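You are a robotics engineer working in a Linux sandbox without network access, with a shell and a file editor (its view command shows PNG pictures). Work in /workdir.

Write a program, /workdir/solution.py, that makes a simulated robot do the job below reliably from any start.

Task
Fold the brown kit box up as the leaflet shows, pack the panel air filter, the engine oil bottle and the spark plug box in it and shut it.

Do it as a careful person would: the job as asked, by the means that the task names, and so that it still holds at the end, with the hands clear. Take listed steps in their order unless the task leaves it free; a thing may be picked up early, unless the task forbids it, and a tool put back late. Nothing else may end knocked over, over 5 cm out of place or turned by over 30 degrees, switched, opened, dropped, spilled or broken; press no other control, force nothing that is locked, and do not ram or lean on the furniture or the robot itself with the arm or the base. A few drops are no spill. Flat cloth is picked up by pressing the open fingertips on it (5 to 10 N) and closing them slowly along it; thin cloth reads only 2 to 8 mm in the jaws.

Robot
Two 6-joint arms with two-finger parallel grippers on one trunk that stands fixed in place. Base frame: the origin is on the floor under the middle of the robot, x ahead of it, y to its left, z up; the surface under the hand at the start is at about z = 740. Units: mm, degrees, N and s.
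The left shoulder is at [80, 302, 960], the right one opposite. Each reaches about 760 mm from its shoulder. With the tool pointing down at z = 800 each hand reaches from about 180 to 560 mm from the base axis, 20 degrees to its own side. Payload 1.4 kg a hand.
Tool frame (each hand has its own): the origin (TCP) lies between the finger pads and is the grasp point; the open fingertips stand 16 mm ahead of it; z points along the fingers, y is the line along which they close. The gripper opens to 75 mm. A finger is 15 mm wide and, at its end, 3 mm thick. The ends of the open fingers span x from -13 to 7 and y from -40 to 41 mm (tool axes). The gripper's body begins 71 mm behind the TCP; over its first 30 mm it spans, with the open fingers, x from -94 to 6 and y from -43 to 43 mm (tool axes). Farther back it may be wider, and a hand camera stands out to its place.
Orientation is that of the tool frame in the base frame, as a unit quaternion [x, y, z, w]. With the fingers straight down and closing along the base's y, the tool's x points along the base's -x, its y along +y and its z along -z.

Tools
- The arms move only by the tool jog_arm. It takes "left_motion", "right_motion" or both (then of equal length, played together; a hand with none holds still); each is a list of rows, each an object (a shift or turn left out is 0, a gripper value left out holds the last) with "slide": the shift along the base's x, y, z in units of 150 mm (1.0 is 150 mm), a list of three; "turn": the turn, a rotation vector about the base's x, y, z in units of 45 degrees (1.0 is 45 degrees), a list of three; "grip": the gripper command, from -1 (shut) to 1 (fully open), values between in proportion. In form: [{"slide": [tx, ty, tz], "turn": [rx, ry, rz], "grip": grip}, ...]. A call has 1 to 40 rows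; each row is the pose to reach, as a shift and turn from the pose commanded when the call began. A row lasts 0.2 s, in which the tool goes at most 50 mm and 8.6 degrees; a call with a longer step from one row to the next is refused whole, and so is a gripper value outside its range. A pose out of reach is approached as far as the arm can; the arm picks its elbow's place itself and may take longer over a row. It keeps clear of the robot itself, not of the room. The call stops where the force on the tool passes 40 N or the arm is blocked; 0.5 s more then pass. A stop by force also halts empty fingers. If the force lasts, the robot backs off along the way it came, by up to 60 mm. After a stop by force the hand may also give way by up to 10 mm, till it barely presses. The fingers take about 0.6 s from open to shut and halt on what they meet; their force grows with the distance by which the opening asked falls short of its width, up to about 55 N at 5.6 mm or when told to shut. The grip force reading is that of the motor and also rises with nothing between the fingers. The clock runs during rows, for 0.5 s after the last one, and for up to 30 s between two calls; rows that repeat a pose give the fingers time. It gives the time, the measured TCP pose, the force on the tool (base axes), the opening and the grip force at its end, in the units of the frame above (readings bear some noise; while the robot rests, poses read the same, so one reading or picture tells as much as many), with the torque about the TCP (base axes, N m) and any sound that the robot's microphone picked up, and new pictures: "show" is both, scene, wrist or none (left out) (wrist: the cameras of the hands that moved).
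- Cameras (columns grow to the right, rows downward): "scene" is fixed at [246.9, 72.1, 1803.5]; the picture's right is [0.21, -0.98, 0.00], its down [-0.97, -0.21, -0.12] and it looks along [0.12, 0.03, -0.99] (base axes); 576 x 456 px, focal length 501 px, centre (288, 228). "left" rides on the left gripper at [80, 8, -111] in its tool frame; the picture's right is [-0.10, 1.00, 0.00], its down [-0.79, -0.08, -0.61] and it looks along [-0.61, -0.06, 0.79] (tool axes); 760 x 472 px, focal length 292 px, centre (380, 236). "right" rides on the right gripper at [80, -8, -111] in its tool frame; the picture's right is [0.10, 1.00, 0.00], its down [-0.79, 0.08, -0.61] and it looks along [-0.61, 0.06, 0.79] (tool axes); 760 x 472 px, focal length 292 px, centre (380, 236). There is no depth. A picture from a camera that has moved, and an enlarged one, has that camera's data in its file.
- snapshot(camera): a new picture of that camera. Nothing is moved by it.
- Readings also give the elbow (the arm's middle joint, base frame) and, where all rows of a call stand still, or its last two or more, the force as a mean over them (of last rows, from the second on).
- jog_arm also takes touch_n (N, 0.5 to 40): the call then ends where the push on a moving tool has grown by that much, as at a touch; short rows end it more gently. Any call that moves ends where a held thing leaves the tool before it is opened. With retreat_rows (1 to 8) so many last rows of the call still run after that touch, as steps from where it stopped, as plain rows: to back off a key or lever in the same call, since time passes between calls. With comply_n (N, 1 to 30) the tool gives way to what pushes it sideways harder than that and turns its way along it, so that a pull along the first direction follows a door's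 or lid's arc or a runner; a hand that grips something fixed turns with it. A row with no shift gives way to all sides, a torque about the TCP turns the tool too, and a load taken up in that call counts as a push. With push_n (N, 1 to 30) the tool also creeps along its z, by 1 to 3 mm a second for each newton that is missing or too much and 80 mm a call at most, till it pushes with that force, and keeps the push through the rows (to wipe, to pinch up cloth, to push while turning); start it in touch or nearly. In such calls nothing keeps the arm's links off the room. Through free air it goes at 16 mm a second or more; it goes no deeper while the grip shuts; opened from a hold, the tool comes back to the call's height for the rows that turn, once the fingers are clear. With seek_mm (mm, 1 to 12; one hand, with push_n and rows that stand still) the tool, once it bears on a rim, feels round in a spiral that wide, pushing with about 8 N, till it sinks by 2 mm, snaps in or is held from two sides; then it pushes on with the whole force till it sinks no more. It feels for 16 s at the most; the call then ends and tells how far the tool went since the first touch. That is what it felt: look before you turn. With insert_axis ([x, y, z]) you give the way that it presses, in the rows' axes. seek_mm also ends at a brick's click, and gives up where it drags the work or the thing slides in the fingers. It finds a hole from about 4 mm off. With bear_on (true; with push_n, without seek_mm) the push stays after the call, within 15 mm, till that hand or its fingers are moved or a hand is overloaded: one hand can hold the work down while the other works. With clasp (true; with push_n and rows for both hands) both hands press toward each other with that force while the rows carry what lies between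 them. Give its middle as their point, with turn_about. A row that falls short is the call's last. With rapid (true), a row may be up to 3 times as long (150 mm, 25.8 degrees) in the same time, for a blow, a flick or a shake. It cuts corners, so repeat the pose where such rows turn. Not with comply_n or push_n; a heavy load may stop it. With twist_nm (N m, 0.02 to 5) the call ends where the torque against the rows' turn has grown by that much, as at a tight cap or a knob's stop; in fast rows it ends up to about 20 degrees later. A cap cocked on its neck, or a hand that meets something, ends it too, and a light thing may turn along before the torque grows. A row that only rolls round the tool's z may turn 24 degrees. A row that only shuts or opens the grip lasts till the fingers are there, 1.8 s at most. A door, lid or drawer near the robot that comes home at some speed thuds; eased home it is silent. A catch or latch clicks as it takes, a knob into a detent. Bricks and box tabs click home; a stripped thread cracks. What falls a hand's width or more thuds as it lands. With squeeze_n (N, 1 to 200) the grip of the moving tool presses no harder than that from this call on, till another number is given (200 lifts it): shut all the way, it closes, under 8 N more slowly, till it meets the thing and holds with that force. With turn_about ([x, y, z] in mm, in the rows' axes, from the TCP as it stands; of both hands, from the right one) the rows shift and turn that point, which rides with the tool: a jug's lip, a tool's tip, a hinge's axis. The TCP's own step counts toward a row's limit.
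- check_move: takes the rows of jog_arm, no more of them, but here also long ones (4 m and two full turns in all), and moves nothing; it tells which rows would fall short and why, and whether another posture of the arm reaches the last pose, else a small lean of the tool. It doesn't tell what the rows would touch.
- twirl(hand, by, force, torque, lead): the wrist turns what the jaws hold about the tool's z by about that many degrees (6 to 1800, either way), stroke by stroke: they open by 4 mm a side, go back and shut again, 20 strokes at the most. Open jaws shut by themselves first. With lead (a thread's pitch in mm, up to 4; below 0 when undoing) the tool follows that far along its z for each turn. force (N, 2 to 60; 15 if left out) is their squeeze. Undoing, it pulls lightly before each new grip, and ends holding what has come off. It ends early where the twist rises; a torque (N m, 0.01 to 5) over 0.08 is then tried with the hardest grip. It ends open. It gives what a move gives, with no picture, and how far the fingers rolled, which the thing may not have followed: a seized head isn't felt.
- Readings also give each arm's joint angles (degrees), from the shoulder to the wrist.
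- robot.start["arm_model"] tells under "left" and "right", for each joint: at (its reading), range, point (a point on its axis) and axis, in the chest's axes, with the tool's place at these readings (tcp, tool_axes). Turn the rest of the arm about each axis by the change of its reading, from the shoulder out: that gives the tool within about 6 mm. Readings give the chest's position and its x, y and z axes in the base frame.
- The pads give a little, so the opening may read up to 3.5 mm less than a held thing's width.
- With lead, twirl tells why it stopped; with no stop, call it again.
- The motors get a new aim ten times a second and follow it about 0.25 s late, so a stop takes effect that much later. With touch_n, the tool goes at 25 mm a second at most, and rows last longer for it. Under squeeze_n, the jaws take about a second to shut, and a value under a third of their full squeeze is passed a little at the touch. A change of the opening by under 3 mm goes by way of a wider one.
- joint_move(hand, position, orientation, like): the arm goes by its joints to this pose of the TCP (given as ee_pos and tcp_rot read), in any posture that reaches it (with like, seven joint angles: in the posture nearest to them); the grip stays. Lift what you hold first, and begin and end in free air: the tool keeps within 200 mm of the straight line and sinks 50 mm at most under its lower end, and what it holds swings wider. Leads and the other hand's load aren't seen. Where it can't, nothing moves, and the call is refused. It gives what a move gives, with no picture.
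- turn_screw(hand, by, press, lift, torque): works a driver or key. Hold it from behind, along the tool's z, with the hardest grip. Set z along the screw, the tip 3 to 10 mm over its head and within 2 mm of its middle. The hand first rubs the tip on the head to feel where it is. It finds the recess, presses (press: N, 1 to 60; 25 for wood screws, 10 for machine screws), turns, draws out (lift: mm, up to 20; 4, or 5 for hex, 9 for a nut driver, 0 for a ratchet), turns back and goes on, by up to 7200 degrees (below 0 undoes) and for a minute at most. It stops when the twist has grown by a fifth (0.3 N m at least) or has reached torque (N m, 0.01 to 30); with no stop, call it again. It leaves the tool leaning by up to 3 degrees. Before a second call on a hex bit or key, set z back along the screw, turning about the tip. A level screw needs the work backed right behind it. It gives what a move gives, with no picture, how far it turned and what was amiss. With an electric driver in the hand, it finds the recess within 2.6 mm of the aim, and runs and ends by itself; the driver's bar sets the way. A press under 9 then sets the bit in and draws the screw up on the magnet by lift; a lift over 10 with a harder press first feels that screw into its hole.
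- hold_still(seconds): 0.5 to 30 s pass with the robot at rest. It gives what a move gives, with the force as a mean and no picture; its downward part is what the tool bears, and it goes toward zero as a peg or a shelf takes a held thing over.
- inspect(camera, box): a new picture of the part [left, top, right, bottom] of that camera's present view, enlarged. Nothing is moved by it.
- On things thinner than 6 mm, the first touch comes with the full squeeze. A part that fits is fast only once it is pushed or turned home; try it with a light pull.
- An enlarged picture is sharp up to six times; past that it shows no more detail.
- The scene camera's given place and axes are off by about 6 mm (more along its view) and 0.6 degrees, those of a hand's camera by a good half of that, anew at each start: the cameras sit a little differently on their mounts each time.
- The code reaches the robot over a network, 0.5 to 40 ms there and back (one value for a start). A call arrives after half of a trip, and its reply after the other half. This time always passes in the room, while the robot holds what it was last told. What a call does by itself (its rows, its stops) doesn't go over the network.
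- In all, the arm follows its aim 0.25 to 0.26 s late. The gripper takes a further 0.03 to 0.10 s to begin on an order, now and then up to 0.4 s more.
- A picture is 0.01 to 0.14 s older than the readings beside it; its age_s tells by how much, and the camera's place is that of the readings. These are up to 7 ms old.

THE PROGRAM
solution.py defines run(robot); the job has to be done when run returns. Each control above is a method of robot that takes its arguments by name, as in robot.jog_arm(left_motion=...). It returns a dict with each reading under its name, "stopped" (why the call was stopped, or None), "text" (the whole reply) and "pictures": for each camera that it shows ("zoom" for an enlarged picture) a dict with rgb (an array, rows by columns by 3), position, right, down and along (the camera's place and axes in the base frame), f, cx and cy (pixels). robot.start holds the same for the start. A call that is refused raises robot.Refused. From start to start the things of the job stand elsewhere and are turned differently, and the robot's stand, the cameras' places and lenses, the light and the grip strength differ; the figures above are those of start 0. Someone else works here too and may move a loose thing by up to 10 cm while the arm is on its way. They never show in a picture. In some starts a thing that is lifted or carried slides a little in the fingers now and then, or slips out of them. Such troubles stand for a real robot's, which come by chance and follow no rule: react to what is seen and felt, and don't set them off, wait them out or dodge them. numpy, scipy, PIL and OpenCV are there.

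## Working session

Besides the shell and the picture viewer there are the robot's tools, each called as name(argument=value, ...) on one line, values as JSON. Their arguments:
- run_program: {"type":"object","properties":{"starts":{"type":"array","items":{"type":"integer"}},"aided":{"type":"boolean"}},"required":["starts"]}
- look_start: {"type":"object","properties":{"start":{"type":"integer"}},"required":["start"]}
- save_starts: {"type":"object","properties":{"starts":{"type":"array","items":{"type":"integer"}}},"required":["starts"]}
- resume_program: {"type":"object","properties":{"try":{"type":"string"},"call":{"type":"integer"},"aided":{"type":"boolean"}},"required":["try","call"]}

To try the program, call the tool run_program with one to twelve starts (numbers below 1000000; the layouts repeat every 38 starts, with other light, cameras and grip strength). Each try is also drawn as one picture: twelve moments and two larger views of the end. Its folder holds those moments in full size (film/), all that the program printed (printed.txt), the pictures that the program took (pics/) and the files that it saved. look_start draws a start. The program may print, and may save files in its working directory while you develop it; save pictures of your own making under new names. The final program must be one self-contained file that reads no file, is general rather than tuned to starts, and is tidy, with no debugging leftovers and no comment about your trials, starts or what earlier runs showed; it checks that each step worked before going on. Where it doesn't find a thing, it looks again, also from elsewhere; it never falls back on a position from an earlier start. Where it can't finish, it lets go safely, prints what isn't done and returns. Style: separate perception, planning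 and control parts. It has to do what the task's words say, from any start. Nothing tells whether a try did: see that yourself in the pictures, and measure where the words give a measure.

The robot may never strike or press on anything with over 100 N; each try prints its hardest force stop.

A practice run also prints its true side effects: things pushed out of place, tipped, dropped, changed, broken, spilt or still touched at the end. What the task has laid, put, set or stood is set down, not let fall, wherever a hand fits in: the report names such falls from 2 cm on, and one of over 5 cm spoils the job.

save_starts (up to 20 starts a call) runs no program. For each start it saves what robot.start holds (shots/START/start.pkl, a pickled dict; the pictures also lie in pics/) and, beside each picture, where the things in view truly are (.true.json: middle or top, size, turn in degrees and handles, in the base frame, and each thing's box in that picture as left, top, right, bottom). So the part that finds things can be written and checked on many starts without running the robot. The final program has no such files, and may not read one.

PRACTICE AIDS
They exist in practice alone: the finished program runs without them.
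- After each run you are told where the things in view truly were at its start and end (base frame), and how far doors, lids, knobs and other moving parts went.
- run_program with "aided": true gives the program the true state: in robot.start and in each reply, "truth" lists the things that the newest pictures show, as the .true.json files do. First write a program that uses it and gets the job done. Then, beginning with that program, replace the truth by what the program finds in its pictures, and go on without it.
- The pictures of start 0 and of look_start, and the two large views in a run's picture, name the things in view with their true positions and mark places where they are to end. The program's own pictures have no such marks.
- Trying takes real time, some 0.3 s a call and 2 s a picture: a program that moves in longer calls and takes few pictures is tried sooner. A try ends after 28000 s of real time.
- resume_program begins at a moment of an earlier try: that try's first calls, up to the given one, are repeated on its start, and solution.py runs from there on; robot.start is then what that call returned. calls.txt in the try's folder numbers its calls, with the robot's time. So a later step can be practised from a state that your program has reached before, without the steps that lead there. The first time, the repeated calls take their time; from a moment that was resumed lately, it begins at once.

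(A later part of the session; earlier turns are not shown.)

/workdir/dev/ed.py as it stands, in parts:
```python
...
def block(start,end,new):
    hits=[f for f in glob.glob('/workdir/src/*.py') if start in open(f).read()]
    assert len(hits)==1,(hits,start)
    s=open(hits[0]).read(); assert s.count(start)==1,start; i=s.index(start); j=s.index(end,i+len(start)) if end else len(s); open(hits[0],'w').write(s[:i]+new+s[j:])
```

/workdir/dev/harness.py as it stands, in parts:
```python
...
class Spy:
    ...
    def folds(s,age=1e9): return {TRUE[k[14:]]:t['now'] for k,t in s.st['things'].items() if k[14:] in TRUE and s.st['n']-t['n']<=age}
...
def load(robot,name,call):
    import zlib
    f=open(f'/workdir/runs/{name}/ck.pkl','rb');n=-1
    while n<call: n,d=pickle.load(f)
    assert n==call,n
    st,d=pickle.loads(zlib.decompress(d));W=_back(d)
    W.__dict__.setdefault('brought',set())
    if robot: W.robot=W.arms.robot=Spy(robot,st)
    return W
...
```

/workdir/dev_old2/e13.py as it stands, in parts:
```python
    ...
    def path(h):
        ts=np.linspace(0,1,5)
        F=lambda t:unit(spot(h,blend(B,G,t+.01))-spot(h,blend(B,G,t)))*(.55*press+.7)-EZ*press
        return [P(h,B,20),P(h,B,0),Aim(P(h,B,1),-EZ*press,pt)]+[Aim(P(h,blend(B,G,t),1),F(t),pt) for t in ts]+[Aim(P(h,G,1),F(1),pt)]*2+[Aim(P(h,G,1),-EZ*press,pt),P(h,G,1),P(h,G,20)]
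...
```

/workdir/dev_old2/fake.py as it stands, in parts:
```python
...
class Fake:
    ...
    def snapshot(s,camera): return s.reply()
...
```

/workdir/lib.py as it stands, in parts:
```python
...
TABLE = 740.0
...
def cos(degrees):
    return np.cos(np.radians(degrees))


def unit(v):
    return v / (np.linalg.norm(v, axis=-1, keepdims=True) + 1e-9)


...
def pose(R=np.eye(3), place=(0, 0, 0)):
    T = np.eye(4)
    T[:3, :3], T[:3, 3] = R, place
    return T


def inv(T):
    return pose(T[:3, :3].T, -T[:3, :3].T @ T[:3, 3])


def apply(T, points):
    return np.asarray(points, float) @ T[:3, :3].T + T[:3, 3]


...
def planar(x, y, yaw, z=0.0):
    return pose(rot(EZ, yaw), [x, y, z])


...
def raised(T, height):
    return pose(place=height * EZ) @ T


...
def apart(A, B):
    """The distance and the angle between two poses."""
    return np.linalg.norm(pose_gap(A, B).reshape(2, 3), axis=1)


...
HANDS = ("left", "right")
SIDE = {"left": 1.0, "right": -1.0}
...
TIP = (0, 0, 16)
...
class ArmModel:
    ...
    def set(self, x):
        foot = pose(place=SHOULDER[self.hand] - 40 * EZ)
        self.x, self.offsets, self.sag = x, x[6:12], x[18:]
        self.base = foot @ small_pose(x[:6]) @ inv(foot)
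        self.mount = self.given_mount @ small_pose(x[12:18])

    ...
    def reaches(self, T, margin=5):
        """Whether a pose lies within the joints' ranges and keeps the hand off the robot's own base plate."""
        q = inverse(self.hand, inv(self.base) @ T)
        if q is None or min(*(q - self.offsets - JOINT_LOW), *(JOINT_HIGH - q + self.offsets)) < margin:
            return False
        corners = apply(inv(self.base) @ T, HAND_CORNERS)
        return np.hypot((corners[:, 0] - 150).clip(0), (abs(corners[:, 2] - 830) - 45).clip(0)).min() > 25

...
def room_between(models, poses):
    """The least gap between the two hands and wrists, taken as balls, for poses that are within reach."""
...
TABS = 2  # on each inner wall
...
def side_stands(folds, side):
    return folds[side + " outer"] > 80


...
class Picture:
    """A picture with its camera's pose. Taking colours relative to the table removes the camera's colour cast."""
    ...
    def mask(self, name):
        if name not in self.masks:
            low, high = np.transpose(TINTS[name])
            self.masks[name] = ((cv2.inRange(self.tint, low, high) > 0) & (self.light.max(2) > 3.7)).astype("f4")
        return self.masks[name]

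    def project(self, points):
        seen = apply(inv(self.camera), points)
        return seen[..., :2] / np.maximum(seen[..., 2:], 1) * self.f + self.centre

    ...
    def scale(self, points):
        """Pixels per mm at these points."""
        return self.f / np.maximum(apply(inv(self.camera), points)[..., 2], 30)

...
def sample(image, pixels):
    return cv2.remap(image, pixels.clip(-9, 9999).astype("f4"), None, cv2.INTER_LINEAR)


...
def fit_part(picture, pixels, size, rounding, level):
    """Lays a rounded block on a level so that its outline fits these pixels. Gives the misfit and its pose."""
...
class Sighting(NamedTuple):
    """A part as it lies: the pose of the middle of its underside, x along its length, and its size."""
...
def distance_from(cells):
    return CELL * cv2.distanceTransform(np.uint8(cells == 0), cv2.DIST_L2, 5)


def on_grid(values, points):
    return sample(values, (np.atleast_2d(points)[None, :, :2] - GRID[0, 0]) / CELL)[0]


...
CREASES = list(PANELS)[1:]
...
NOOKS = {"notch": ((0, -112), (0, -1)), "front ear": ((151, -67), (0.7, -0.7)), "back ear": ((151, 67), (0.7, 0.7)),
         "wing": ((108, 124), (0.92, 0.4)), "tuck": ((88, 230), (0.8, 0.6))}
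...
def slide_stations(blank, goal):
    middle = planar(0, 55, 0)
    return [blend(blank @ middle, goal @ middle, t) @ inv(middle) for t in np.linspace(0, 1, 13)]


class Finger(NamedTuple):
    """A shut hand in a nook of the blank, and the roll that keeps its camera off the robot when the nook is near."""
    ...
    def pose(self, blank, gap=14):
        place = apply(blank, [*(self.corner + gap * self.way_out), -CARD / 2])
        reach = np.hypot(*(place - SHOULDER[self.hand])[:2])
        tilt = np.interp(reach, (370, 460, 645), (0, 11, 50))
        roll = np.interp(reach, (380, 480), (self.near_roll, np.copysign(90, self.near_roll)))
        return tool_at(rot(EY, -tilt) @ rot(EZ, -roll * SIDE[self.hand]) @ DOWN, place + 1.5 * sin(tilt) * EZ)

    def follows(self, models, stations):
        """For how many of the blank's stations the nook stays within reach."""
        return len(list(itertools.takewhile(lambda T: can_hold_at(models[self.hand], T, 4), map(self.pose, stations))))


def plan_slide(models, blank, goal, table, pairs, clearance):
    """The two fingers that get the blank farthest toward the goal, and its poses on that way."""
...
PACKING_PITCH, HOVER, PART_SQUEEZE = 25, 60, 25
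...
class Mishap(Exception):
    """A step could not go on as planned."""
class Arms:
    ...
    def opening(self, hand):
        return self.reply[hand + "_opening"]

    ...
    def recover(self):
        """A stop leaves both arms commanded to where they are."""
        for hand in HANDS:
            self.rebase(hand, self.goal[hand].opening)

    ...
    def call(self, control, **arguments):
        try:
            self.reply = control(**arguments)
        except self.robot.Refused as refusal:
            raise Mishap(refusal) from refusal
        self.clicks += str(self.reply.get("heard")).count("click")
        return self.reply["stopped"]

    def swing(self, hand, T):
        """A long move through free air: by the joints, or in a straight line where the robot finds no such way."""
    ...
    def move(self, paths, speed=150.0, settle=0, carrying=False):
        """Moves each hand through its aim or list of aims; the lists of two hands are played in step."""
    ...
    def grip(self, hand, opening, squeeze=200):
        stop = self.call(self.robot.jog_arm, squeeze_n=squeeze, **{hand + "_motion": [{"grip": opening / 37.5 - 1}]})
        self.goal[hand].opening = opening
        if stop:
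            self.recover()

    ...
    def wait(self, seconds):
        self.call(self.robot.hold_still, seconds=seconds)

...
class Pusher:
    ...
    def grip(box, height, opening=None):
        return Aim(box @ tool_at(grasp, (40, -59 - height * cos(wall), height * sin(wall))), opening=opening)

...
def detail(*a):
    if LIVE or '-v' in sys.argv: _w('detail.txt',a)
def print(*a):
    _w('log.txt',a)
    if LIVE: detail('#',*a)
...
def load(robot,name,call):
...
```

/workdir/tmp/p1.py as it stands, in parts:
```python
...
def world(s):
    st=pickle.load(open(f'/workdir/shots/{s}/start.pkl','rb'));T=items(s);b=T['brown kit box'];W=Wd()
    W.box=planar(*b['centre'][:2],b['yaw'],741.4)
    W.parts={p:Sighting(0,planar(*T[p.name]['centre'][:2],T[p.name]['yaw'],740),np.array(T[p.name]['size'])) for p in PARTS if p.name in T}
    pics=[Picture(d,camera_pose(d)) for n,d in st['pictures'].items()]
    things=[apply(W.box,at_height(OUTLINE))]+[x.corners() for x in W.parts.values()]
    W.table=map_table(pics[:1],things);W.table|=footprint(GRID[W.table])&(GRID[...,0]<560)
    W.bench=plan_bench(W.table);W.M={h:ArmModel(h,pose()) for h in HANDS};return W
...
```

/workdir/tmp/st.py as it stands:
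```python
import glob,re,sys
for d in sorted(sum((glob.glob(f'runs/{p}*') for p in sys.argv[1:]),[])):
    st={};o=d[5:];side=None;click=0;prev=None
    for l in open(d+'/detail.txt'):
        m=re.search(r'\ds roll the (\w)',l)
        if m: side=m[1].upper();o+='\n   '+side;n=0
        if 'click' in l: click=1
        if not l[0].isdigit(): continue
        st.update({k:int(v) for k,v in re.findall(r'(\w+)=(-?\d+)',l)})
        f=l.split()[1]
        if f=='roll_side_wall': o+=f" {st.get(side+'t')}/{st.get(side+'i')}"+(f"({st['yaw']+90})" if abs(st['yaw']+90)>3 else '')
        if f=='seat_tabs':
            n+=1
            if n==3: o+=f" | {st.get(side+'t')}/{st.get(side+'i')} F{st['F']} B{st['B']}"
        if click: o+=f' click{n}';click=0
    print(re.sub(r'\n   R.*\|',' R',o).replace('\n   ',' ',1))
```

```bash
cd /workdir && ./dt 098_start20 337 352 | cut -c1-150; python3 tmp/st.py 098 | cut -c5-130; grep -n "def find_part" -B62 -A50 src/d_see.py | cut -d- -f2- | tail -100; ls runs/098_start15/miss*
```

```text
337 roll_side_wall l[4 90 19]F[1 -1 -8]o8.9 r[-1 71 90]F[0 0 -3]o18.2 Rt=31 Ri=14 RBe=99
338 roll_side_wall l[5 91 19]F[-1 0 -12]o8.9 r[0 73 69]F[1 0 -3]o51.5 Rt=60
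339 roll_side_wall l[5 92 19]F[0 0 -11]o8.9 r[0 74 49]F[2 -1 -3]o55.1 RFe=100 Rt=88
340 roll_side_wall l[5 92 19]F[0 0 -12]o8.9 r[0 74 42]F[3 -2 -3]o48.2 Rt=83 Ri=34
341 roll_side_wall l[5 91 19]F[4 -2 -9]o8.9 r[4 79 30]F[0 0 -5]o29.4 RFe=93 Rt=98 Ri=48 RBe=94
342 roll_side_wall l[5 91 19]F[2 -2 -10]o8.9 r[3 83 30]F[-2 0 0]o18.2 RFe=91 Rt=91 Ri=71 RBe=92
343 seat_tabs l[5 91 19]F[2 -2 -8]o8.9 r[3 84 30]F[1 -2 -3]o17.2 Rt=87 Ri=77
# Trying to roll the right side wall over: the right hand missed the side wall
344 withdraw l[5 92 18]F[1 -1 -1]o18.8 r[3 84 30]F[2 -2 -1]o8.6 Rt=70 Ri=110 RBe=90 Lt=91 y=4
345 withdraw l[-15 91 73]F[-3 1 1]o28.7 r[3 85 30]F[1 -1 -1]o8.2 
346 withdraw l[-14 91 165]F[0 0 2]o38.9 r[3 85 30]F[1 0 0]o8.2 
347 withdraw l[-15 94 263]F[3 -2 2]o48.8 r[3 85 30]F[1 -1 -1]o8.2 
348 withdraw l[-15 94 263]F[2 -1 2]o48.8 r[3 85 31]F[-1 0 1]o18.2 Ri=108
349 withdraw l[-15 94 263]F[2 -1 1]o48.8 r[-27 86 81]F[-2 1 0]o28.1 
350 withdraw l[-15 93 263]F[3 -2 2]o48.8 r[-27 85 173]F[-1 1 1]o37.6 
351 withdraw l[-15 93 264]F[1 -1 2]o48.8 r[-25 85 274]F[2 -1 2]o47.9 
352 rest SW r[-25 85 274]F[1 -1 2]o47.9 
start14 L 9/7 32/13 60/13 82/25 80/39 96/51 81/85 | 73/107 F85 B88 click4 R 69/111 F85 B88 click4
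start15 L 7/6 29/14 58/12 79/24 67/52 91/56 85/80 | 69/111 F84 B88 click4 R 70/110 F86 B88 click4
start16 L 8/6 30/14 59/14 80/25 71/47 93/54 85/79 | 72/108 F84 B87 click4 R 70/110 F86 B87 click4
start17 L None/None(-22) None/None(-22) None/None(-22) None/None(-22) None/None(-22) None/None(-29)
 8/7 30/13 58/13 80/25 77/40 92/58 82/84 | 73/107 F84 B88 click4 R 71/109 F84 B88 click4
start19 L 11/9 33/14 60/14 81/23 81/36 87/64 74/96 | 69/111 F83 B86 click10 R 69/111 F85 B86 click4
start20 L 10/8(-4) 33/14 61/12 82/23 75/44 93/58 78/89 | 70/110 F84 B87 click4
 8/7 31/14 60/14 88/14 83/34 98/48 91/71
start21
start22 L 8/6 27/13 56/13 80/26 80/40 93/56 81/85 | 72/108 F84 B87 click4 R 71/109 F84 B87 click4
start23 L 7/6 27/13 56/13 80/26 80/40 93/58 80/87 | 70/110 F84 B87 click4 R 69/111 F84 B87 click4
start24
start26 L 9/8 30/14 60/12 81/25 79/40 92/56 82/84 | 73/108 F84 B88 click4 R 68/112 F84 B88 click4
start27
        blank = blank @ planar(*fit.x)
    return blank


def fit_camera(picture, blank, reaches, spread=(100, 100, 100, 20, 20, 20)):
    """The pose of the camera that sees the blank as the picture shows it; None where the outline doesn't fit."""
    guess, x = picture.camera, np.zeros(6)

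    def misfit(x):
        picture.camera = guess @ small_pose(x)
        return np.r_[((picture.project(points) - pixels) * normals).sum(1), x / spread * reach / 8]

    for reach in reaches:
        points, pixels, normals = match_outline(picture, blank, reach)
        if len(points) < 50:
            return None
        x = least_squares(misfit, x, loss="cauchy", f_scale=reach / 8, x_scale=spread).x
    return picture.camera if np.median(abs(misfit(x))) < 0.6 else None


def fit_part(picture, pixels, size, rounding, level):
    """Lays a rounded block on a level so that its outline fits these pixels. Gives the misfit and its pose."""
    directions = np.array([(cos(a), sin(a)) for a in range(0, 360, 15)]).T
    corners = list(itertools.product((-1, 1), repeat=3)) * (np.divide(size, 2) - rounding) + size[2] / 2 * EZ
    extent = (pixels @ directions).max(0) + 0.5
    centre, sides, yaw = cv2.minAreaRect(picture.on_plane(pixels, level + size[2] / 2)[:, :2].astype("f4"))
    scale = picture.scale([*centre, level])

    def misfit(x):
        placed = apply(planar(*x, level), corners)
        outline = picture.project(placed) @ directions + rounding * picture.scale(placed)[:, None]
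        return (outline.max(0) - extent) / scale

    fits = [least_squares(misfit, [*centre, yaw + turn], method="lm") for turn in (0, 90)]
    best = min(fits, key=lambda fit: fit.cost)
    return np.sqrt(np.mean(best.fun**2)), planar(*best.x, level)


class Sighting(NamedTuple):
    """A part as it lies: the pose of the middle of its underside, x along its length, and its size."""
    misfit: float
    pose: np.ndarray
    size: np.ndarray

    def corners(self, margin=0.0):
        square = np.array([(-1, -1), (1, -1), (1, 1), (-1, 1)])
        return apply(self.pose, at_height(square * (self.size[:2] / 2 + margin)))


160:def find_part(picture, part, level=TABLE):
    """The best sighting of a part that lies flat or on its edge, or None."""
    mask = cv2.morphologyEx(picture.mask(part.name), cv2.MORPH_OPEN, np.ones((2, 2), "u1")) * picture.mask(part.name)
    _, labels, stats, _ = cv2.connectedComponentsWithStats(cv2.dilate(mask.astype("u1"), np.ones((7, 7), "u1")))
    length, width, height = part.size
    found = []
    for label in 1 + np.argsort(-stats[1:, cv2.CC_STAT_AREA])[:4]:
        pixels = cv2.convexHull(cv2.findNonZero(mask * (labels == label))).reshape(-1, 2)
        for size, doubt in (((length, width, height), 0), ((length, height, width), 1.5)):
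            misfit, T = fit_part(picture, pixels, size, part.rounding, level)
            ends = [[(s * (length / 2 + x), 0, 0.7 * size[2]) for x in range(6, 18)] for s in (1, -1)]
            white = sample(picture.mask("white"), picture.project(apply(T, ends))).mean(1)
            T = T @ planar(np.sign(white[0] - white[1]) * part.cap / 2, 0, 0)
            if misfit < 4.5 and np.hypot(*T[:2, 3]) < 950:
                found.append(Sighting(misfit + doubt, T, np.add(size, [part.cap, 0, 0])))
    return min(found, key=lambda sighting: sighting.misfit, default=None)


def lies_in_box(picture, part, box):
    """Whether a good share of a part is seen through the open top of the box."""
    mouth = apply(box, at_height(np.dstack(np.meshgrid(np.arange(-82.0, 83), np.arange(-56.0, 57))), WALL))
    return sample(picture.mask(part.name), picture.project(mouth)).sum() > 0.15 * part.size[0] * part.size[1]


def footprint(points, margin=0.0):
    """The cells of the table's grid that lie within a margin of the convex hull of some points."""
    cells = np.zeros(GRID.shape[:2], "u1")
    cv2.fillPoly(cells, [cv2.convexHull(np.int32((np.asarray(points)[:, :2] - GRID[0, 0]) / CELL + 0.5))], 1)
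    return distance_from(cells) <= margin


def distance_from(cells):
    return CELL * cv2.distanceTransform(np.uint8(cells == 0), cv2.DIST_L2, 5)


def on_grid(values, points):
    return sample(values, (np.atleast_2d(points)[None, :, :2] - GRID[0, 0]) / CELL)[0]


def card_change(before, after):
    """The share of the card that only one of two pictures from the same place shows."""
    first, second = before.mask("card") > 0, after.mask("card") > 0
    return (first ^ second).sum() / max((first | second).sum(), 1)


def map_table(pictures, things):
    """The cells where the table is bare, or would be without the given things (each an array of points)."""
    bare = np.uint8(sum(picture.from_above("table") > 0.5 for picture in pictures) > 0)
    _, labels, stats, _ = cv2.connectedComponentsWithStats(cv2.medianBlur(bare, 5))
    bare = (labels > 0) & (stats[labels, cv2.CC_STAT_AREA] > 0.1 * stats[1:, cv2.CC_STAT_AREA].max())
    covered = np.any([footprint(points, 25) for points in things], axis=0)
runs/098_start15/miss_405.pkl
runs/098_start15/miss_410.pkl
runs/098_start15/miss_415.pkl
runs/098_start15/miss_418.pkl
runs/098_start15/miss_430.pkl
runs/098_start15/miss_442.pkl
runs/098_start15/miss_453.pkl
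runs/098_start15/miss_464.pkl
runs/098_start15/miss_475.pkl
```

```bash
cd /workdir && sed -n 1,62p src/d_see.py; cat > tmp/t.py <<'E'
import sys;sys.path.insert(0,'/workdir')
from lib import *
d,cam,name,Tt=pickle.load(open('runs/098_start15/miss_418.pkl','rb'))
p=Picture(d,cam);m=p.mask(name)
im=np.vstack([d['rgb'][...,::-1],np.uint8(np.dstack([m]*3)*255)])
cv2.imwrite('tmp/a.png',cv2.resize(im,None,fx=.8,fy=.8))
E
python3 tmp/t.py
```

```text
# ======================================================================================================
# Perception: pictures, the flat blank, the parts and the table
# ======================================================================================================

# Ranges of log(red / green), of log(blue / green) and of their sum, counted from the table's own colour.
TINTS = {"table": ((-0.25, 0.25), (-0.16, 0.2), (-9, 9)),
         "card": ((0.42, 0.95), (-0.7, -0.13), (0.08, 9)),
         "white": ((0.25, 0.65), (-0.12, 0.2), (-9, 9)),
         "panel air filter": ((1.0, 9), (-1.2, 0), (0.4, 9)),
         "engine oil bottle": ((-9, 0.05), (-1.2, -0.19), (-9, 9)),
         "spark plug box": ((0.3, 1.1), (-9, -0.4), (-9, 0))}
CELL = 4.0
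GRID = np.dstack(np.meshgrid(np.arange(-150, 1100, CELL), np.arange(-800, 800, CELL)))


class Picture:
    """A picture with its camera's pose. Taking colours relative to the table removes the camera's colour cast."""

    def __init__(self, data, camera):
        self.camera, self.f, self.centre = camera, data["f"], np.array([data["cx"], data["cy"]]) - 0.5
        self.light = np.log(cv2.GaussianBlur(data["rgb"].astype("f4"), (0, 0), 0.7) + 4)
        chroma = self.light[..., ::2] - self.light[..., 1:2]
        teal = (chroma[..., 0] < -0.15) & (abs(chroma[..., 1]) < 0.3) & (self.light[..., 1] > 4.2)
        chroma -= np.median(chroma[teal], axis=0) if teal.mean() > 0.02 else np.float32([-0.42, -0.03])
        self.tint = np.dstack([chroma, chroma.sum(2)])
        self.masks = {}

    def mask(self, name):
        if name not in self.masks:
            low, high = np.transpose(TINTS[name])
            self.masks[name] = ((cv2.inRange(self.tint, low, high) > 0) & (self.light.max(2) > 3.7)).astype("f4")
        return self.masks[name]

    def project(self, points):
        seen = apply(inv(self.camera), points)
        return seen[..., :2] / np.maximum(seen[..., 2:], 1) * self.f + self.centre

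    def on_plane(self, pixels, z):
        rays = at_height((pixels - self.centre) / self.f, 1) @ self.camera[:3, :3].T
        return self.camera[:3, 3] + rays * (z - self.camera[2, 3]) / np.minimum(rays[..., 2:], -1e-3)

    def scale(self, points):
        """Pixels per mm at these points."""
        return self.f / np.maximum(apply(inv(self.camera), points)[..., 2], 30)

    def from_above(self, name):
        return sample(self.mask(name), self.project(at_height(GRID, TABLE + CARD)))


def sample(image, pixels):
    return cv2.remap(image, pixels.clip(-9, 9999).astype("f4"), None, cv2.INTER_LINEAR)


def camera_pose(data):
    u, _, vt = np.linalg.svd(np.c_[data["right"], data["down"], data["along"]])
    return pose(u @ vt, data["position"])


def edge_samples(polygon, step):
    """Evenly spaced points on a polygon's edges, with the outward normals."""
    points, normals = [], []
    for a, b in zip(polygon, np.roll(polygon, -1, 0)):
```

View /workdir/tmp/a.png

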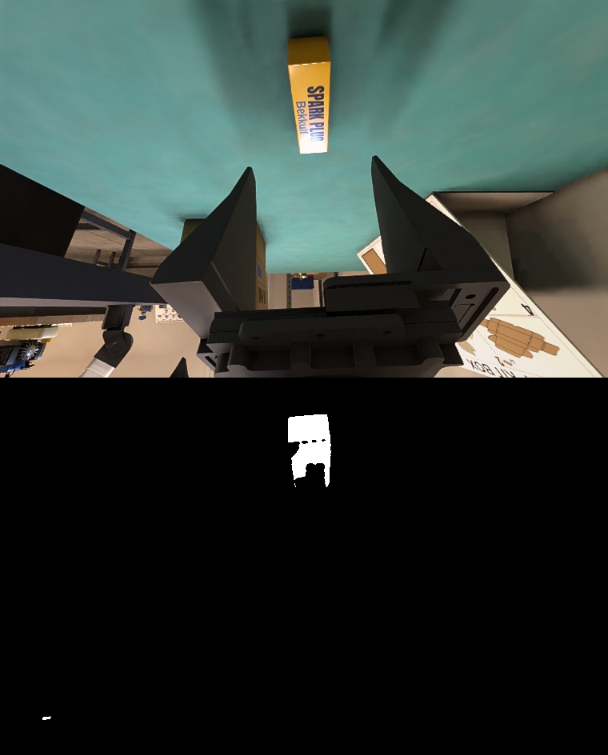

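```bash
cd /workdir && cat dev/looks.py | head -40
```

```text
import sys;sys.path.insert(0,'/workdir')
import lib as S
from lib import *
import glob
def look(f):
    d=pickle.load(open(f if f.endswith('pkl') else glob.glob(f"/workdir/runs/{f.split(':')[0]}/look_{int(f.split(':')[1]):04d}.pkl")[0],'rb'))
    d['P']=[Picture(dict(rgb=cv2.imdecode(p['png'],1),f=p['f'],cx=p['cx'],cy=p['cy']),p['camera']) for p in d['pics']]
    return d
def row(d,box=None,folds=None,h=300):
    out=[]
    for p in d['P']:
        im=np.ascontiguousarray(p.data['rgb'][...,::-1])
        if box is not None:
            for c in panel_corners(box,folds): cv2.polylines(im,[np.int32(p.project(c)*16)],True,(0,0,255),1,cv2.LINE_AA,4)
        out.append(cv2.resize(im,(int(im.shape[1]*h/im.shape[0]),h),interpolation=cv2.INTER_AREA))
    return np.hstack(out)
def stack(rows):
    w=max(r.shape[1] for r in rows);cv2.imwrite('/workdir/tmp/a.png',np.vstack([np.pad(r,((0,0),(0,w-r.shape[1]),(0,0))) for r in rows]))
if __name__=='__main__':
    D=[look(a) for a in sys.argv[1:] if a[0]!='-'];builtins.print([p.data['rgb'].shape for p in D[0]['P']],[round(float(p.scale(D[0]['box'][:3,3])),2) for p in D[0]['P']])
    stack([row(d,*((d['true_box'],d['true_folds']) if '-t' in sys.argv else d['got'] if '-g' in sys.argv else ())) for d in D])
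```

```bash
cd /workdir && python3 dev/looks.py 098_start21:129 -g; for s in 14 16 17 19 22 23 26; do echo == $s; grep -E "Trying|NOTE.*(reach|thud|drop)" runs/098_start$s/log.txt | cut -c1-150; grep -E "^[0-9]+ [0-9]+s" runs/098_start$s/log.txt | cut -d' ' -f3- | uniq -c | awk '$1>1'; grep "STOP.*force" runs/098_start$s/detail.txt -A1 | grep -v STOP | cut -d' ' -f2 | tr '\n' ' '; done; grep "STOP.*force" runs/098_start15/detail.txt -A1 | grep -v STOP | cut -d' ' -f2
```

```text
[(456, 576, 3), (472, 760, 3), (472, 760, 3)] [0.95, 1.34, 1.2]
== 14
== 16
Trying to pack the engine oil bottle: stopped in row 4 (right hand): the held thing left the tool; the commanded pose is now the measured one
      2 move the spark plug box aside
      3 slide the blank between the hands
      2 pack the engine oil bottle
seat_tabs == 17
Trying to roll the left side wall over: the side wall doesn't give way
Trying to pack the spark plug box: the spark plug box has moved
      4 slide the blank between the hands
      2 pack the spark plug box
== 19
      2 slide the blank between the hands
seat_tabs -- seat_tabs -- seat_tabs == 22
 NOTE 365 right hand out of reach, approached as far as the arm can row 1 (row 1: the arm can't take that pose from this posture; short by 0.0 mm and 
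      3 slide the blank between the hands
== 23
      3 slide the blank between the hands
== 26
      2 slide the blank between the hands
seat_tabs
--
seat_tabs
```

View /workdir/tmp/a.png

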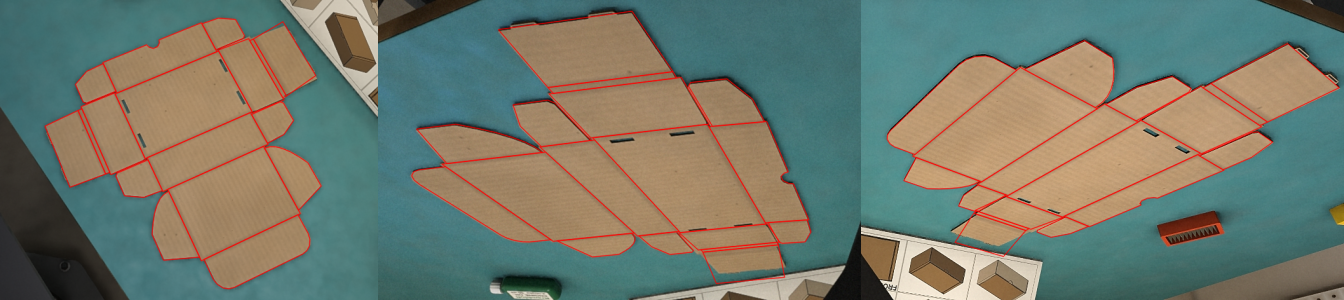

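```bash
cd /workdir && n=$(grep -m1 "roll the left" runs/098_start17/log.txt | cut -d' ' -f1); ./dt 098_start17 $((n+3)) $((n+20)) | cut -c1-150 | grep -v right_front; sed -n '/roll the left/,/roll the right/p' runs/098_start17/log.txt | cut -c1-170; for d in runs/098*/ runs/090*/; do grep -m2 get_under $d/detail.txt | tail -1 | cut -d']' -f4- | cut -c1-90; done; grep -h change runs/098*/log.txt | tr -d '\n'
```

```text
345 clamp_back_ear r[33 85 29]F[3 -2 -1]o2.9 RBe=96 x=422
346 clamp_back_ear r[27 85 19]F[-2 1 0]o2.9 F=77 RFe=104 B=81 RBe=98 z=743
347 clamp_back_ear r[27 85 19]F[-1 2 -1]o2.1 
348 fsw r[27 86 19]F[3 0 -10]o2.1 RFe=102 B=77
354 get_under_side_wall SW l[0 250 60]F[0 -1 -2]o40.4 r[27 86 19]F[2 -1 -7]o2.1 
356 get_under_side_wall l[-2 239 10]F[1 0 -1]o0.0 r[24 89 31]F[-2 1 0]o2.1 B=69 RBe=72 x=460 y=16 z=746 yaw=-116 tilt=4
357 get_under_side_wall l[-1 200 10]F[2 2 -1]o0.0 r[24 89 31]F[-1 1 -1]o2.1 
358 get_under_side_wall l[-1 200 10]F[2 1 -2]o0.0 r[30 83 20]F[-1 -1 -5]o2.2 B=77 RBe=77 x=463 y=20 z=742 yaw=-112 tilt=0
# change 0.24
360 roll_side_wall l[-2 83 104]F[-2 0 2]o0.0 r[30 81 19]F[0 -3 -5]o2.2 
361 roll_side_wall l[-5 74 87]F[3 -1 -2]o17.8 r[30 81 19]F[0 -2 -4]o2.2 
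362 roll_side_wall l[-8 80 64]F[2 -1 -1]o51.4 r[30 82 19]F[0 1 -6]o2.2 
342 440s roll the left side wall over
 change 0.24
Trying to roll the left side wall over: the side wall doesn't give way
 true (476.4,20.4,-118.3) F=84 B=75 LFe=101 LBe=98 RFe=101 RBe=82 | err (0.3,-0.1,0.1) q0.94
 true (476.4,20.4,-118.3) F=84 B=75 LFe=101 LBe=98 RFe=101 RBe=82 | err (0.4,-0.2,0.2) Ri=3 q0.96
383 492s turn the box to face the robot
 true (422.7,1.2,-90.4) F=84 B=73 LFe=101 LBe=98 RFe=101 RBe=82 | err (0.0,-0.4,0.1) LFe=-4 q0.94
395 514s roll the left side wall over
 change 0.05
 NOTE 423 heard click, click
 true (422.8,-0.7,-89.4) F=84 B=88 lid=-2 LFe=90 LBe=90 Lo=90 Lt=84 Li=95 RFe=100 RBe=98 | err (-0.0,-0.7,-0.0) Lt=6 Li=-5 q0.92
435 566s roll the right side wall over
F[-1 1 1]o1.9 B=84 Ro=2 z=756 tilt=6
F[-1 0 0]o2.2 Ro=2 B=84 y=-2 z=756 yaw=-92 tilt=6
F[-2 2 0]o1.9 Ro=2 B=84 z=757 tilt=6
F[-2 1 0]o2.1 B=69 RBe=72 x=460 y=16 z=746 yaw=-116 tilt=4
F[-1 1 0]o2.1 RBe=94 B=81 Ro=2 x=426 z=757 yaw=-94 tilt=7
F[-2 2 0]o2.0 Ro=2 RBe=93 B=82 x=419 z=758 yaw=-94 tilt=7
F[-3 2 2]o2.1 B=84 Ro=3 y=-5 z=756 tilt=6
F[-2 2 0]o2.2 B=85 Ro=2 x=414 z=756 tilt=5
F[-2 1 0]o2.1 Ro=2 B=84 z=757 tilt=6
F[-2 1 0]o2.0 B=82 Ro=2 x=428 z=758 tilt=6
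F[-3 2 0]o2.0 Ro=3 B=84 x=427 y=0 z=756 tilt=6
F[-1 1 2]o2.0 Ro=2 B=83 y=1 z=756 tilt=6
F[-2 2 0]o2.1 B=84 Ro=3 y=1 z=755 tilt=6
F[-1 1 1]o2.1 Ro=2 B=84 x=432 y=0 z=755 tilt=5
F[-1 1 0]o2.1 Ro=2 B=84 y=-3 z=757 tilt=6
F[-2 2 1]o2.0 B=84 Ro=2 x=430 y=-5 z=757 yaw=-91 tilt=6
F[-2 1 1]o2.0 Ro=2 B=84 x=428 y=-4 z=756 tilt=6
F[-2 2 0]o1.9 RBe=90 B=78 Ro=2 x=442 y=10 z=756 yaw=-97 tilt=5
F[-2 2 0]o2.1 Ro=2 B=84 y=-1 z=756 tilt=6
 change 0.11 change 0.11 change 0.1 change 0.05 change 0.06 change 0.09 change 0.24 change 0.05 change 0.06 change 0.06 change 0.07 change 0.16 change 0.06 change 0.05 change 0.08 change 0.03 change 0.04 change 0.07 change 0.07
```

```bash
cd /workdir && cat > tmp/t.py <<'E'
import glob,re,sys
for d in sorted(sum((glob.glob(f'runs/{p}*') for p in ('087','090','098')),[])):
    st={};o='';n=0
    for l in open(d+'/detail.txt'):
        if not l[0].isdigit(): continue
        st.update({k:int(v) for k,v in re.findall(r'(\w+)=(-?\d+)',l)})
        f=l.split()[1]
        if f=='clamp_back_ear':
            n+=1
            if 'SW' in l: n=1;x=st['x'];o+=f"\n{d[5:]} Be{st['RBe']}"
            t=re.search(r'r\[(\S+) (\S+) (\S+)\]',l)
            if n in(1,3,4): o+=f" B{st['B']}"+(f"[{t[1]},{t[3]}]dx{st['x']-x}" if n>1 else '')
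        if f=='fsw': o+=f" ->{st['B']}"
        if f=='get_under_side_wall' and n==5 and '240 ' in l.replace('239 ','240 ').replace('241 ','240 '): o+=f" yaw{st['yaw']+90}";n=0
    print(o,end='')
E
python3 tmp/t.py | grep yaw
```

```text
087_start0 Be100 B70 B70[34,29]dx0 B92[25,17]dx0 yaw-1
087_start12 Be102 B65 B65[32,29]dx0 B89[23,15]dx0 yaw-3
087_start13 Be102 B68 B68[33,29]dx0 B91[23,16]dx0 yaw0
087_start18 Be100 B69 B69[34,28]dx0 B92[23,15]dx0 yaw-2
087_start25 Be102 B69 B69[32,28]dx0 B92[24,17]dx0 yaw0
087_start3 Be101 B68 B68[33,28]dx0 B92[23,15]dx3 yaw-2
087_start6 Be102 B60 B60[32,28]dx0 B83[23,15]dx2 yaw-26
087_start6 Be82 B74 B74[33,29]dx-2 B92[27,20]dx-2 yaw2
087_start9 Be101 B69 B69[32,28]dx0 B92[23,15]dx0 yaw1
090_start1 Be102 B66 B66[33,29]dx0 B90[23,16]dx0 yaw-1
090_start10 Be100 B70 B70[34,29]dx0 B92[25,18]dx0 yaw0
090_start11 Be102 B67 B67[34,29]dx0 B92[24,16]dx0 yaw0
090_start2 Be102 B68 B68[33,29]dx0 B92[24,16]dx0 yaw0
090_start25 Be102 B70 B70[34,29]dx0 B92[26,17]dx0 yaw0
090_start37 Be101 B70 B70[32,28]dx0 B92[24,16]dx0 yaw0
090_start4 Be102 B69 B69[32,30]dx0 B92[26,17]dx0 yaw-1
090_start5 Be100 B71 B71[35,28]dx0 B92[26,18]dx0 yaw0
090_start7 Be102 B62 B62[35,30]dx2 B87[25,17]dx5 yaw-7
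090_start8 Be101 B67 B67[34,29]dx0 B92[24,16]dx2 yaw-1
098_start14 Be101 B70 B70[33,28]dx0 B92[24,16]dx0 yaw-1
098_start15 Be101 B70 B70[33,29]dx0 B92[26,17]dx0 yaw-2
098_start16 Be101 B70 B70[33,29]dx0 B92[24,17]dx0 yaw-1
098_start17 Be102 B62 B62[33,29]dx2 B81[27,19]dx2 yaw-26
098_start17 Be82 B73 B73[33,27]dx0 B92[24,17]dx0 yaw0
098_start19 Be102 B67 B67[31,27]dx0 B90[22,15]dx0 yaw-4
098_start22 Be101 B69 B69[33,29]dx0 B92[27,17]dx0 yaw1
098_start23 Be102 B70 B70[34,29]dx0 B92[25,17]dx0 yaw2
098_start26 Be102 B70 B70[33,28]dx0 B92[24,16]dx0 yaw0
```

```bash
cd /workdir && ./ed <<'E'
sub("world.snapshot(clamp.hand)) > 0.28:","world.snapshot(clamp.hand)) > 0.22:")
sub("""    arms.swing(hand, grip(80, 80).T)
    arms.move({hand: [grip(76, 55, 40)] * 3 + [grip(68), grip(68, opening=10)]}, settle=1)
    arms.pinch(hand, "the back ear", squeeze=6)
    arms.move({hand: [grip(74), grip(80), grip(86), grip(92), grip(92, -3), grip(92)]}, speed=50)
""","""    leaning = world.folds["back"] - 2
    arms.swing(hand, grip(80, 80).T)
    arms.move({hand: [grip(leaning + 8, 55, 40)] * 3 + [grip(leaning), grip(leaning, opening=10)]}, settle=1)
    arms.pinch(hand, "the back ear", squeeze=6)
    arms.move({hand: [*map(grip, np.linspace(leaning, 92, 5)[1:]), grip(92, -3), grip(92)]}, speed=50)
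""")
# grip
block("    def grip(self, hand, opening, squeeze=200):","    def wait(self",'''    def grip(self, hand, opening, squeeze=200):
        """The row is repeated, since the fingers are sometimes late."""
        rows = [{"grip": opening / 37.5 - 1}] * 4
        stop = self.call(self.robot.jog_arm, squeeze_n=squeeze, **{hand + "_motion": rows})
        self.goal[hand].opening = opening
        if stop:
            self.recover()

    def pinch(self, hand, what, squeeze=200, widths=(1.2, 16)):
        self.grip(hand, 0, squeeze)
        if self.opening(hand) > widths[1]:
            self.wait(1)
        if not widths[0] < self.opening(hand) < widths[1]:
            raise Mishap(f"the {hand} hand missed {what}")

''')
block("def take_part(","def carry_part",'''def sight_part(world, part, hand, above):
    """Finds a part with the camera of the hand above it; if need be, from nearer the robot or from the side."""
    for shift in ((0, 0, 0), (-60, 0, 0), (-20, -70 * SIDE[hand], 30)):
        world.arms.move({hand: pose(place=shift) @ above})
        if seen := find_part(world.snapshot(hand), part):
            return seen
    raise Mishap(f"the {part.name} isn't under the hand")


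def take_part(world, part, hand, frame, hold):
    """Looks at a part once more from just above it and grips it. Gives the frame that it was taken in."""
    arms, above = world.arms, raised(frame @ hold, HOVER)
    arms.swing(hand, above)
    arms.grip(hand, 75)
    world.parts[part] = seen = sight_part(world, part, hand, above)
    found = min((seen.pose, seen.pose @ planar(0, 0, 180)), key=lambda T: apart(T, frame)[1])
    if apart(found, frame).max() > 25 or not arms.model[hand].reaches(found @ hold, 1):
        raise Mishap(f"the {part.name} has moved")
    arms.move({hand: [raised(found @ hold, seen.size[2] + 8), found @ hold]})
    arms.pinch(hand, f"the {part.name}", PART_SQUEEZE, (seen.size[1] - 6, seen.size[1] + 6))
    return found


''')
# locked walls
sub("        self.parts, self.brought = {}, set()\n","        self.parts, self.brought = {}, set()\n        self.tabs, self.slides = collections.Counter(), collections.Counter()\n")
sub("""        if not side_stands(folds, hand):
            squared""","""        if not side_stands(folds, hand) or world.tabs[hand] < TABS:
            squared""")
sub("""                    self.folds = folds
""","""                    self.folds |= {name: folds[name] for name in CREASES if name in expected or self.folds[name]}
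""")
sub('pry_lid, folds={"lid": 18})','pry_lid, folds={"lid": 18, "back": 2})')
# slide
sub("""    task = arms.model, world.box, world.bench.crosswise, world.table, pairs
    plan = plan_slide(*task, clearance=55) or plan_slide(*task, clearance=35)
    if plan is None:
        raise Mishap("the blank is out of the hands' reach")
    fingers, way = plan
""","""    plan = plan_slide(world, pairs, clearance=45) or plan_slide(world, pairs, clearance=25)
    if plan is None:
        raise Mishap("the blank is out of the hands' reach")
    choice, fingers, way = plan
    world.slides[choice] += 1
""")
block("def plan_slide(","PACKING_PITCH, HOVER",'''def plan_slide(world, pairs, clearance):
    """The choice of nooks that gets the blank farthest toward its place, the two fingers, and its poses on that way.

    A choice counts for less the more often it has been tried.
    """
    models, room, best, plan = world.arms.model, distance_from(~world.table), -np.inf, None
    stations = slide_stations(world.box, world.bench.crosswise)
    for choice in itertools.product(pairs, (1, -1), (HANDS, HANDS[::-1])):
        (first, second), mirror, hands = choice
        nooks = np.array(NOOKS[first]) * [mirror, 1], np.array(NOOKS[second]) * [-mirror, 1]
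        fingers = [max((Finger(hand, *nook, roll) for roll in (0, 50, -50, -80)),
                       key=lambda finger: finger.follows(models, stations)) for hand, nook in zip(hands, nooks)]
        way, skew = [], 0
        for station in stations[:min(finger.follows(models, stations) for finger in fingers)]:
            poses = {finger.hand: finger.pose(station, -4) for finger in fingers}
            across = unit(poses["left"][:3, 3] - poses["right"][:3, 3])[1]
            footing = on_grid(room, [apply(finger.pose(station), TIP) for finger in fingers]).min()
            slips = way and any(one.slips(two, inv(way[-1]) @ station) for one, two in (fingers, fingers[::-1]))
            if slips or across < 0.55 or footing < 12 or room_between(models, poses) < clearance:
                break
            way, skew = way + [station], max(skew, 1 - across)
        score = len(way) - skew - 0.3 * (first == "notch" or second == "wing") - 0.6 * world.slides[choice] ** 2
        if len(way) > 1 and score > best:
            best, plan = score, (choice, fingers, way)
    return plan


''')
sub('''map(self.pose, stations))))
''','''map(self.pose, stations))))

    def slips(self, partner, step):
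        """Whether it would slide out of its nook while it presses toward its partner and moves the blank by a step."""
        motion = apply(step, [*self.corner, 0])[:2] - self.corner
        return unit(unit(partner.corner - self.corner) + 0.5 * unit(motion)) @ self.way_out > -cos(56)
''')
# glare
block("def find_part(","def lies_in_box",'''def part_outlines(picture, part):
    """The hulls of the largest patches of a part's colour: as they are, and with the glare that adjoins them."""
    colour = cv2.morphologyEx(picture.mask(part.name), cv2.MORPH_OPEN, np.ones((2, 2), "u1")) * picture.mask(part.name)
    glare = (picture.light.max(2) > 5.1) & (picture.mask("table") == 0)
    for mask, doubt in ((colour > 0, 0), ((colour > 0) | glare, 0.7)):
        _, labels = cv2.connectedComponents(cv2.dilate(mask.astype("u1"), np.ones((7, 7), "u1")))
        for label, _ in collections.Counter(labels[colour > 0].tolist()).most_common(4):
            yield cv2.convexHull(cv2.findNonZero(np.uint8(mask & (labels == label)))).reshape(-1, 2), doubt


def find_part(picture, part):
    """The best sighting of a part that lies flat or on its edge, or None."""
    length, width, height = part.size
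    found = []
    for pixels, doubt in part_outlines(picture, part):
        for size, rarity in (((length, width, height), 0), ((length, height, width), 1.5)):
            misfit, T = fit_part(picture, pixels, size, part.rounding)
            ends = [[(s * (length / 2 + x), 0, 0.7 * size[2]) for x in range(6, 18)] for s in (1, -1)]
            white = sample(picture.mask("white"), picture.project(apply(T, ends))).mean(1)
            T = T @ planar(np.sign(white[0] - white[1]) * part.cap / 2, 0, 0)
            if misfit < 4.5 and np.hypot(*T[:2, 3]) < 950:
                found.append(Sighting(misfit + doubt + rarity, T, np.add(size, [part.cap, 0, 0])))
    return min(found, key=lambda sighting: sighting.misfit, default=None)


''')
sub('''def fit_part(picture, pixels, size, rounding, level):
    """Lays a rounded block on a level so''','''def fit_part(picture, pixels, size, rounding):
    """Lays a rounded block on the table so''')
sub("pixels, level + size[2] / 2)","pixels, TABLE + size[2] / 2)")
sub("picture.scale([*centre, level])","picture.scale([*centre, TABLE])")
sub("apply(planar(*x, level), corners)","apply(planar(*x, TABLE), corners)")
sub("planar(*best.x, level)","planar(*best.x, TABLE)")
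E
grep -n "find_part(\|fit_part(" src/*.py; sed -i "s/W.__dict__.setdefault('brought',set())/W.__dict__.setdefault('brought',set());W.__dict__.setdefault('slides',collections.Counter());W.__dict__.setdefault('tabs',collections.Counter({h:2*int(side_stands(W.folds,h)) for h in HANDS}))/" dev/harness.py; cat dev/fake.py | cut -c1-200
```

```text
src/d_see.py:131:def fit_part(picture, pixels, size, rounding):
src/d_see.py:170:def find_part(picture, part):
src/d_see.py:176:            misfit, T = fit_part(picture, pixels, size, part.rounding)
src/g_control.py:267:        sightings = [seen for seen in (find_part(picture, part) for picture in pictures)
src/h_skills.py:9:        if seen := find_part(world.snapshot(hand), part):
import sys;sys.path.insert(0,'/workdir');sys.path.insert(0,'/workdir/tmp')
import lib as S,builtins
from lib import *
import p1
class Fake:
    class Refused(Exception): pass
    def __init__(s,n):
        s.start=pickle.load(open(f'/workdir/shots/{n}/start.pkl','rb'));s.t=0;s.seen=set();s.op={h:75 for h in HANDS};s.C=dict(REST);s.start.update(s.reply());s.width=2.2
    def reply(s):
        r={'stopped':None,'clock':s.t}
        for h in HANDS: r.update({h+'_ee_pos':s.C[h][:3,3],h+'_tcp_rot':Rotation.from_matrix(s.C[h][:3,:3]).as_quat(),h+'_wrist_force':[0,0,0],h+'_ft_torque':[0,0,0],h+'_opening':max(s.op[h],getattr(s
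        return r
    def check(s,h,T):
        c=apply(T,HAND_CORNERS);pl=np.hypot((c[:,0]-150).clip(0),(abs(c[:,2]-830)-45).clip(0)).min();m=joint_margin(h,T);n=Spy.W.robot.st['n']
        if (m<5 or pl<20) and (n,h) not in s.seen: s.seen.add((n,h));builtins.print('!',n+1,h,'margin',round(m),'plate',round(pl),inverse(h,T),[f'{f.name}:{f.line[:50]}' for f in traceback.extract_sta
    def jog_arm(s,**k):
        s.pinched={h:h+'_motion' in k and 'squeeze_n' in k and traceback.extract_stack()[-5].name not in ('rest',) and 'rest' not in [f.name for f in traceback.extract_stack()] for h in HANDS}
        for h in HANDS:
            C=P=s.C[h]
            for row in k.get(h+'_motion',[]):
                T=pose(rotvec(np.array(row.get('turn',[0,0,0]))*np.pi/4)@C[:3,:3],C[:3,3]+150*np.array(row.get('slide',[0,0,0])));g=apart(P,T);P=T
                assert g[0]<50 and g[1]<8.6,('step',g);s.check(h,T)
                if 'grip' in row: s.op[h]=(row['grip']+1)*37.5
            s.C[h]=P
        s.t+=.5+.2*len(k.get('left_motion') or k['right_motion']);return s.reply()
    def joint_move(s,hand,position,orientation,like):
        W=Spy.W;T=pose(Rotation.from_quat(orientation).as_matrix(),position);a,b=inverse(hand,s.C[hand]),inverse(hand,T);home=apart(T,REST[hand])[0]<30
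        folds={**W.folds,**(s.step.folds if home else {})};M=W.arms.model
        for t in np.linspace(0,1,9) if '-c' in sys.argv else ():
            o=other(hand);c=clearances({hand:(M[hand].tool(a+t*(b-a)),s.op[hand]),o:(M[o].tool(inverse(o,s.C[o])),s.op[o])},W.box,folds,near=10)
            c=' '.join(re.findall(hand[0]+r':[^:]*\)|ARMS.*',c))
            if c: builtins.print('  swing',Spy.W.robot.st['n']+1,'home' if home else 'out',t,c)
        s.C[hand]=T;s.check(hand,T);s.t+=1.8;return s.reply()
    def hold_still(s,seconds): s.t+=seconds;return s.reply()
S.SQ=(20,30,40)
n=int(([a for a in sys.argv[1:] if a.isdigit()]+[26])[0])
f=Fake(n);W=World(Spy(f));w=p1.world(n);W.box,W.parts,W.table,W.bench=w.box,w.parts,w.table,w.bench
World.snapshot=lambda s,h:None
S.find_part=lambda pic,part:W.parts[part]
exec(open('/workdir/dev/fake_extra.py').read())
while step:=S._next(W):
    builtins.print(W.robot.st['n'],round(f.t),step.name);f.step=step
    f.width=W.parts[step.arguments[0]].size[1] if step.skill in(park_part,pack_part) else 2.2
    if step.skill==park_part: pl=plan_parking(W.arms.model,W.parts[step.arguments[0]],taken_cells(W,step.arguments[0]))
    step.skill(W,*step.arguments);W.arms.rest();W.folds.update(step.folds)
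    if step.skill==park_part: W.parts[step.arguments[0]]=W.parts[step.arguments[0]]._replace(pose=pl[3])
    if step.skill==pack_part: del W.parts[step.arguments[0]]
builtins.print('dry ok',W.robot.st['n'],round(f.t),'s')
```

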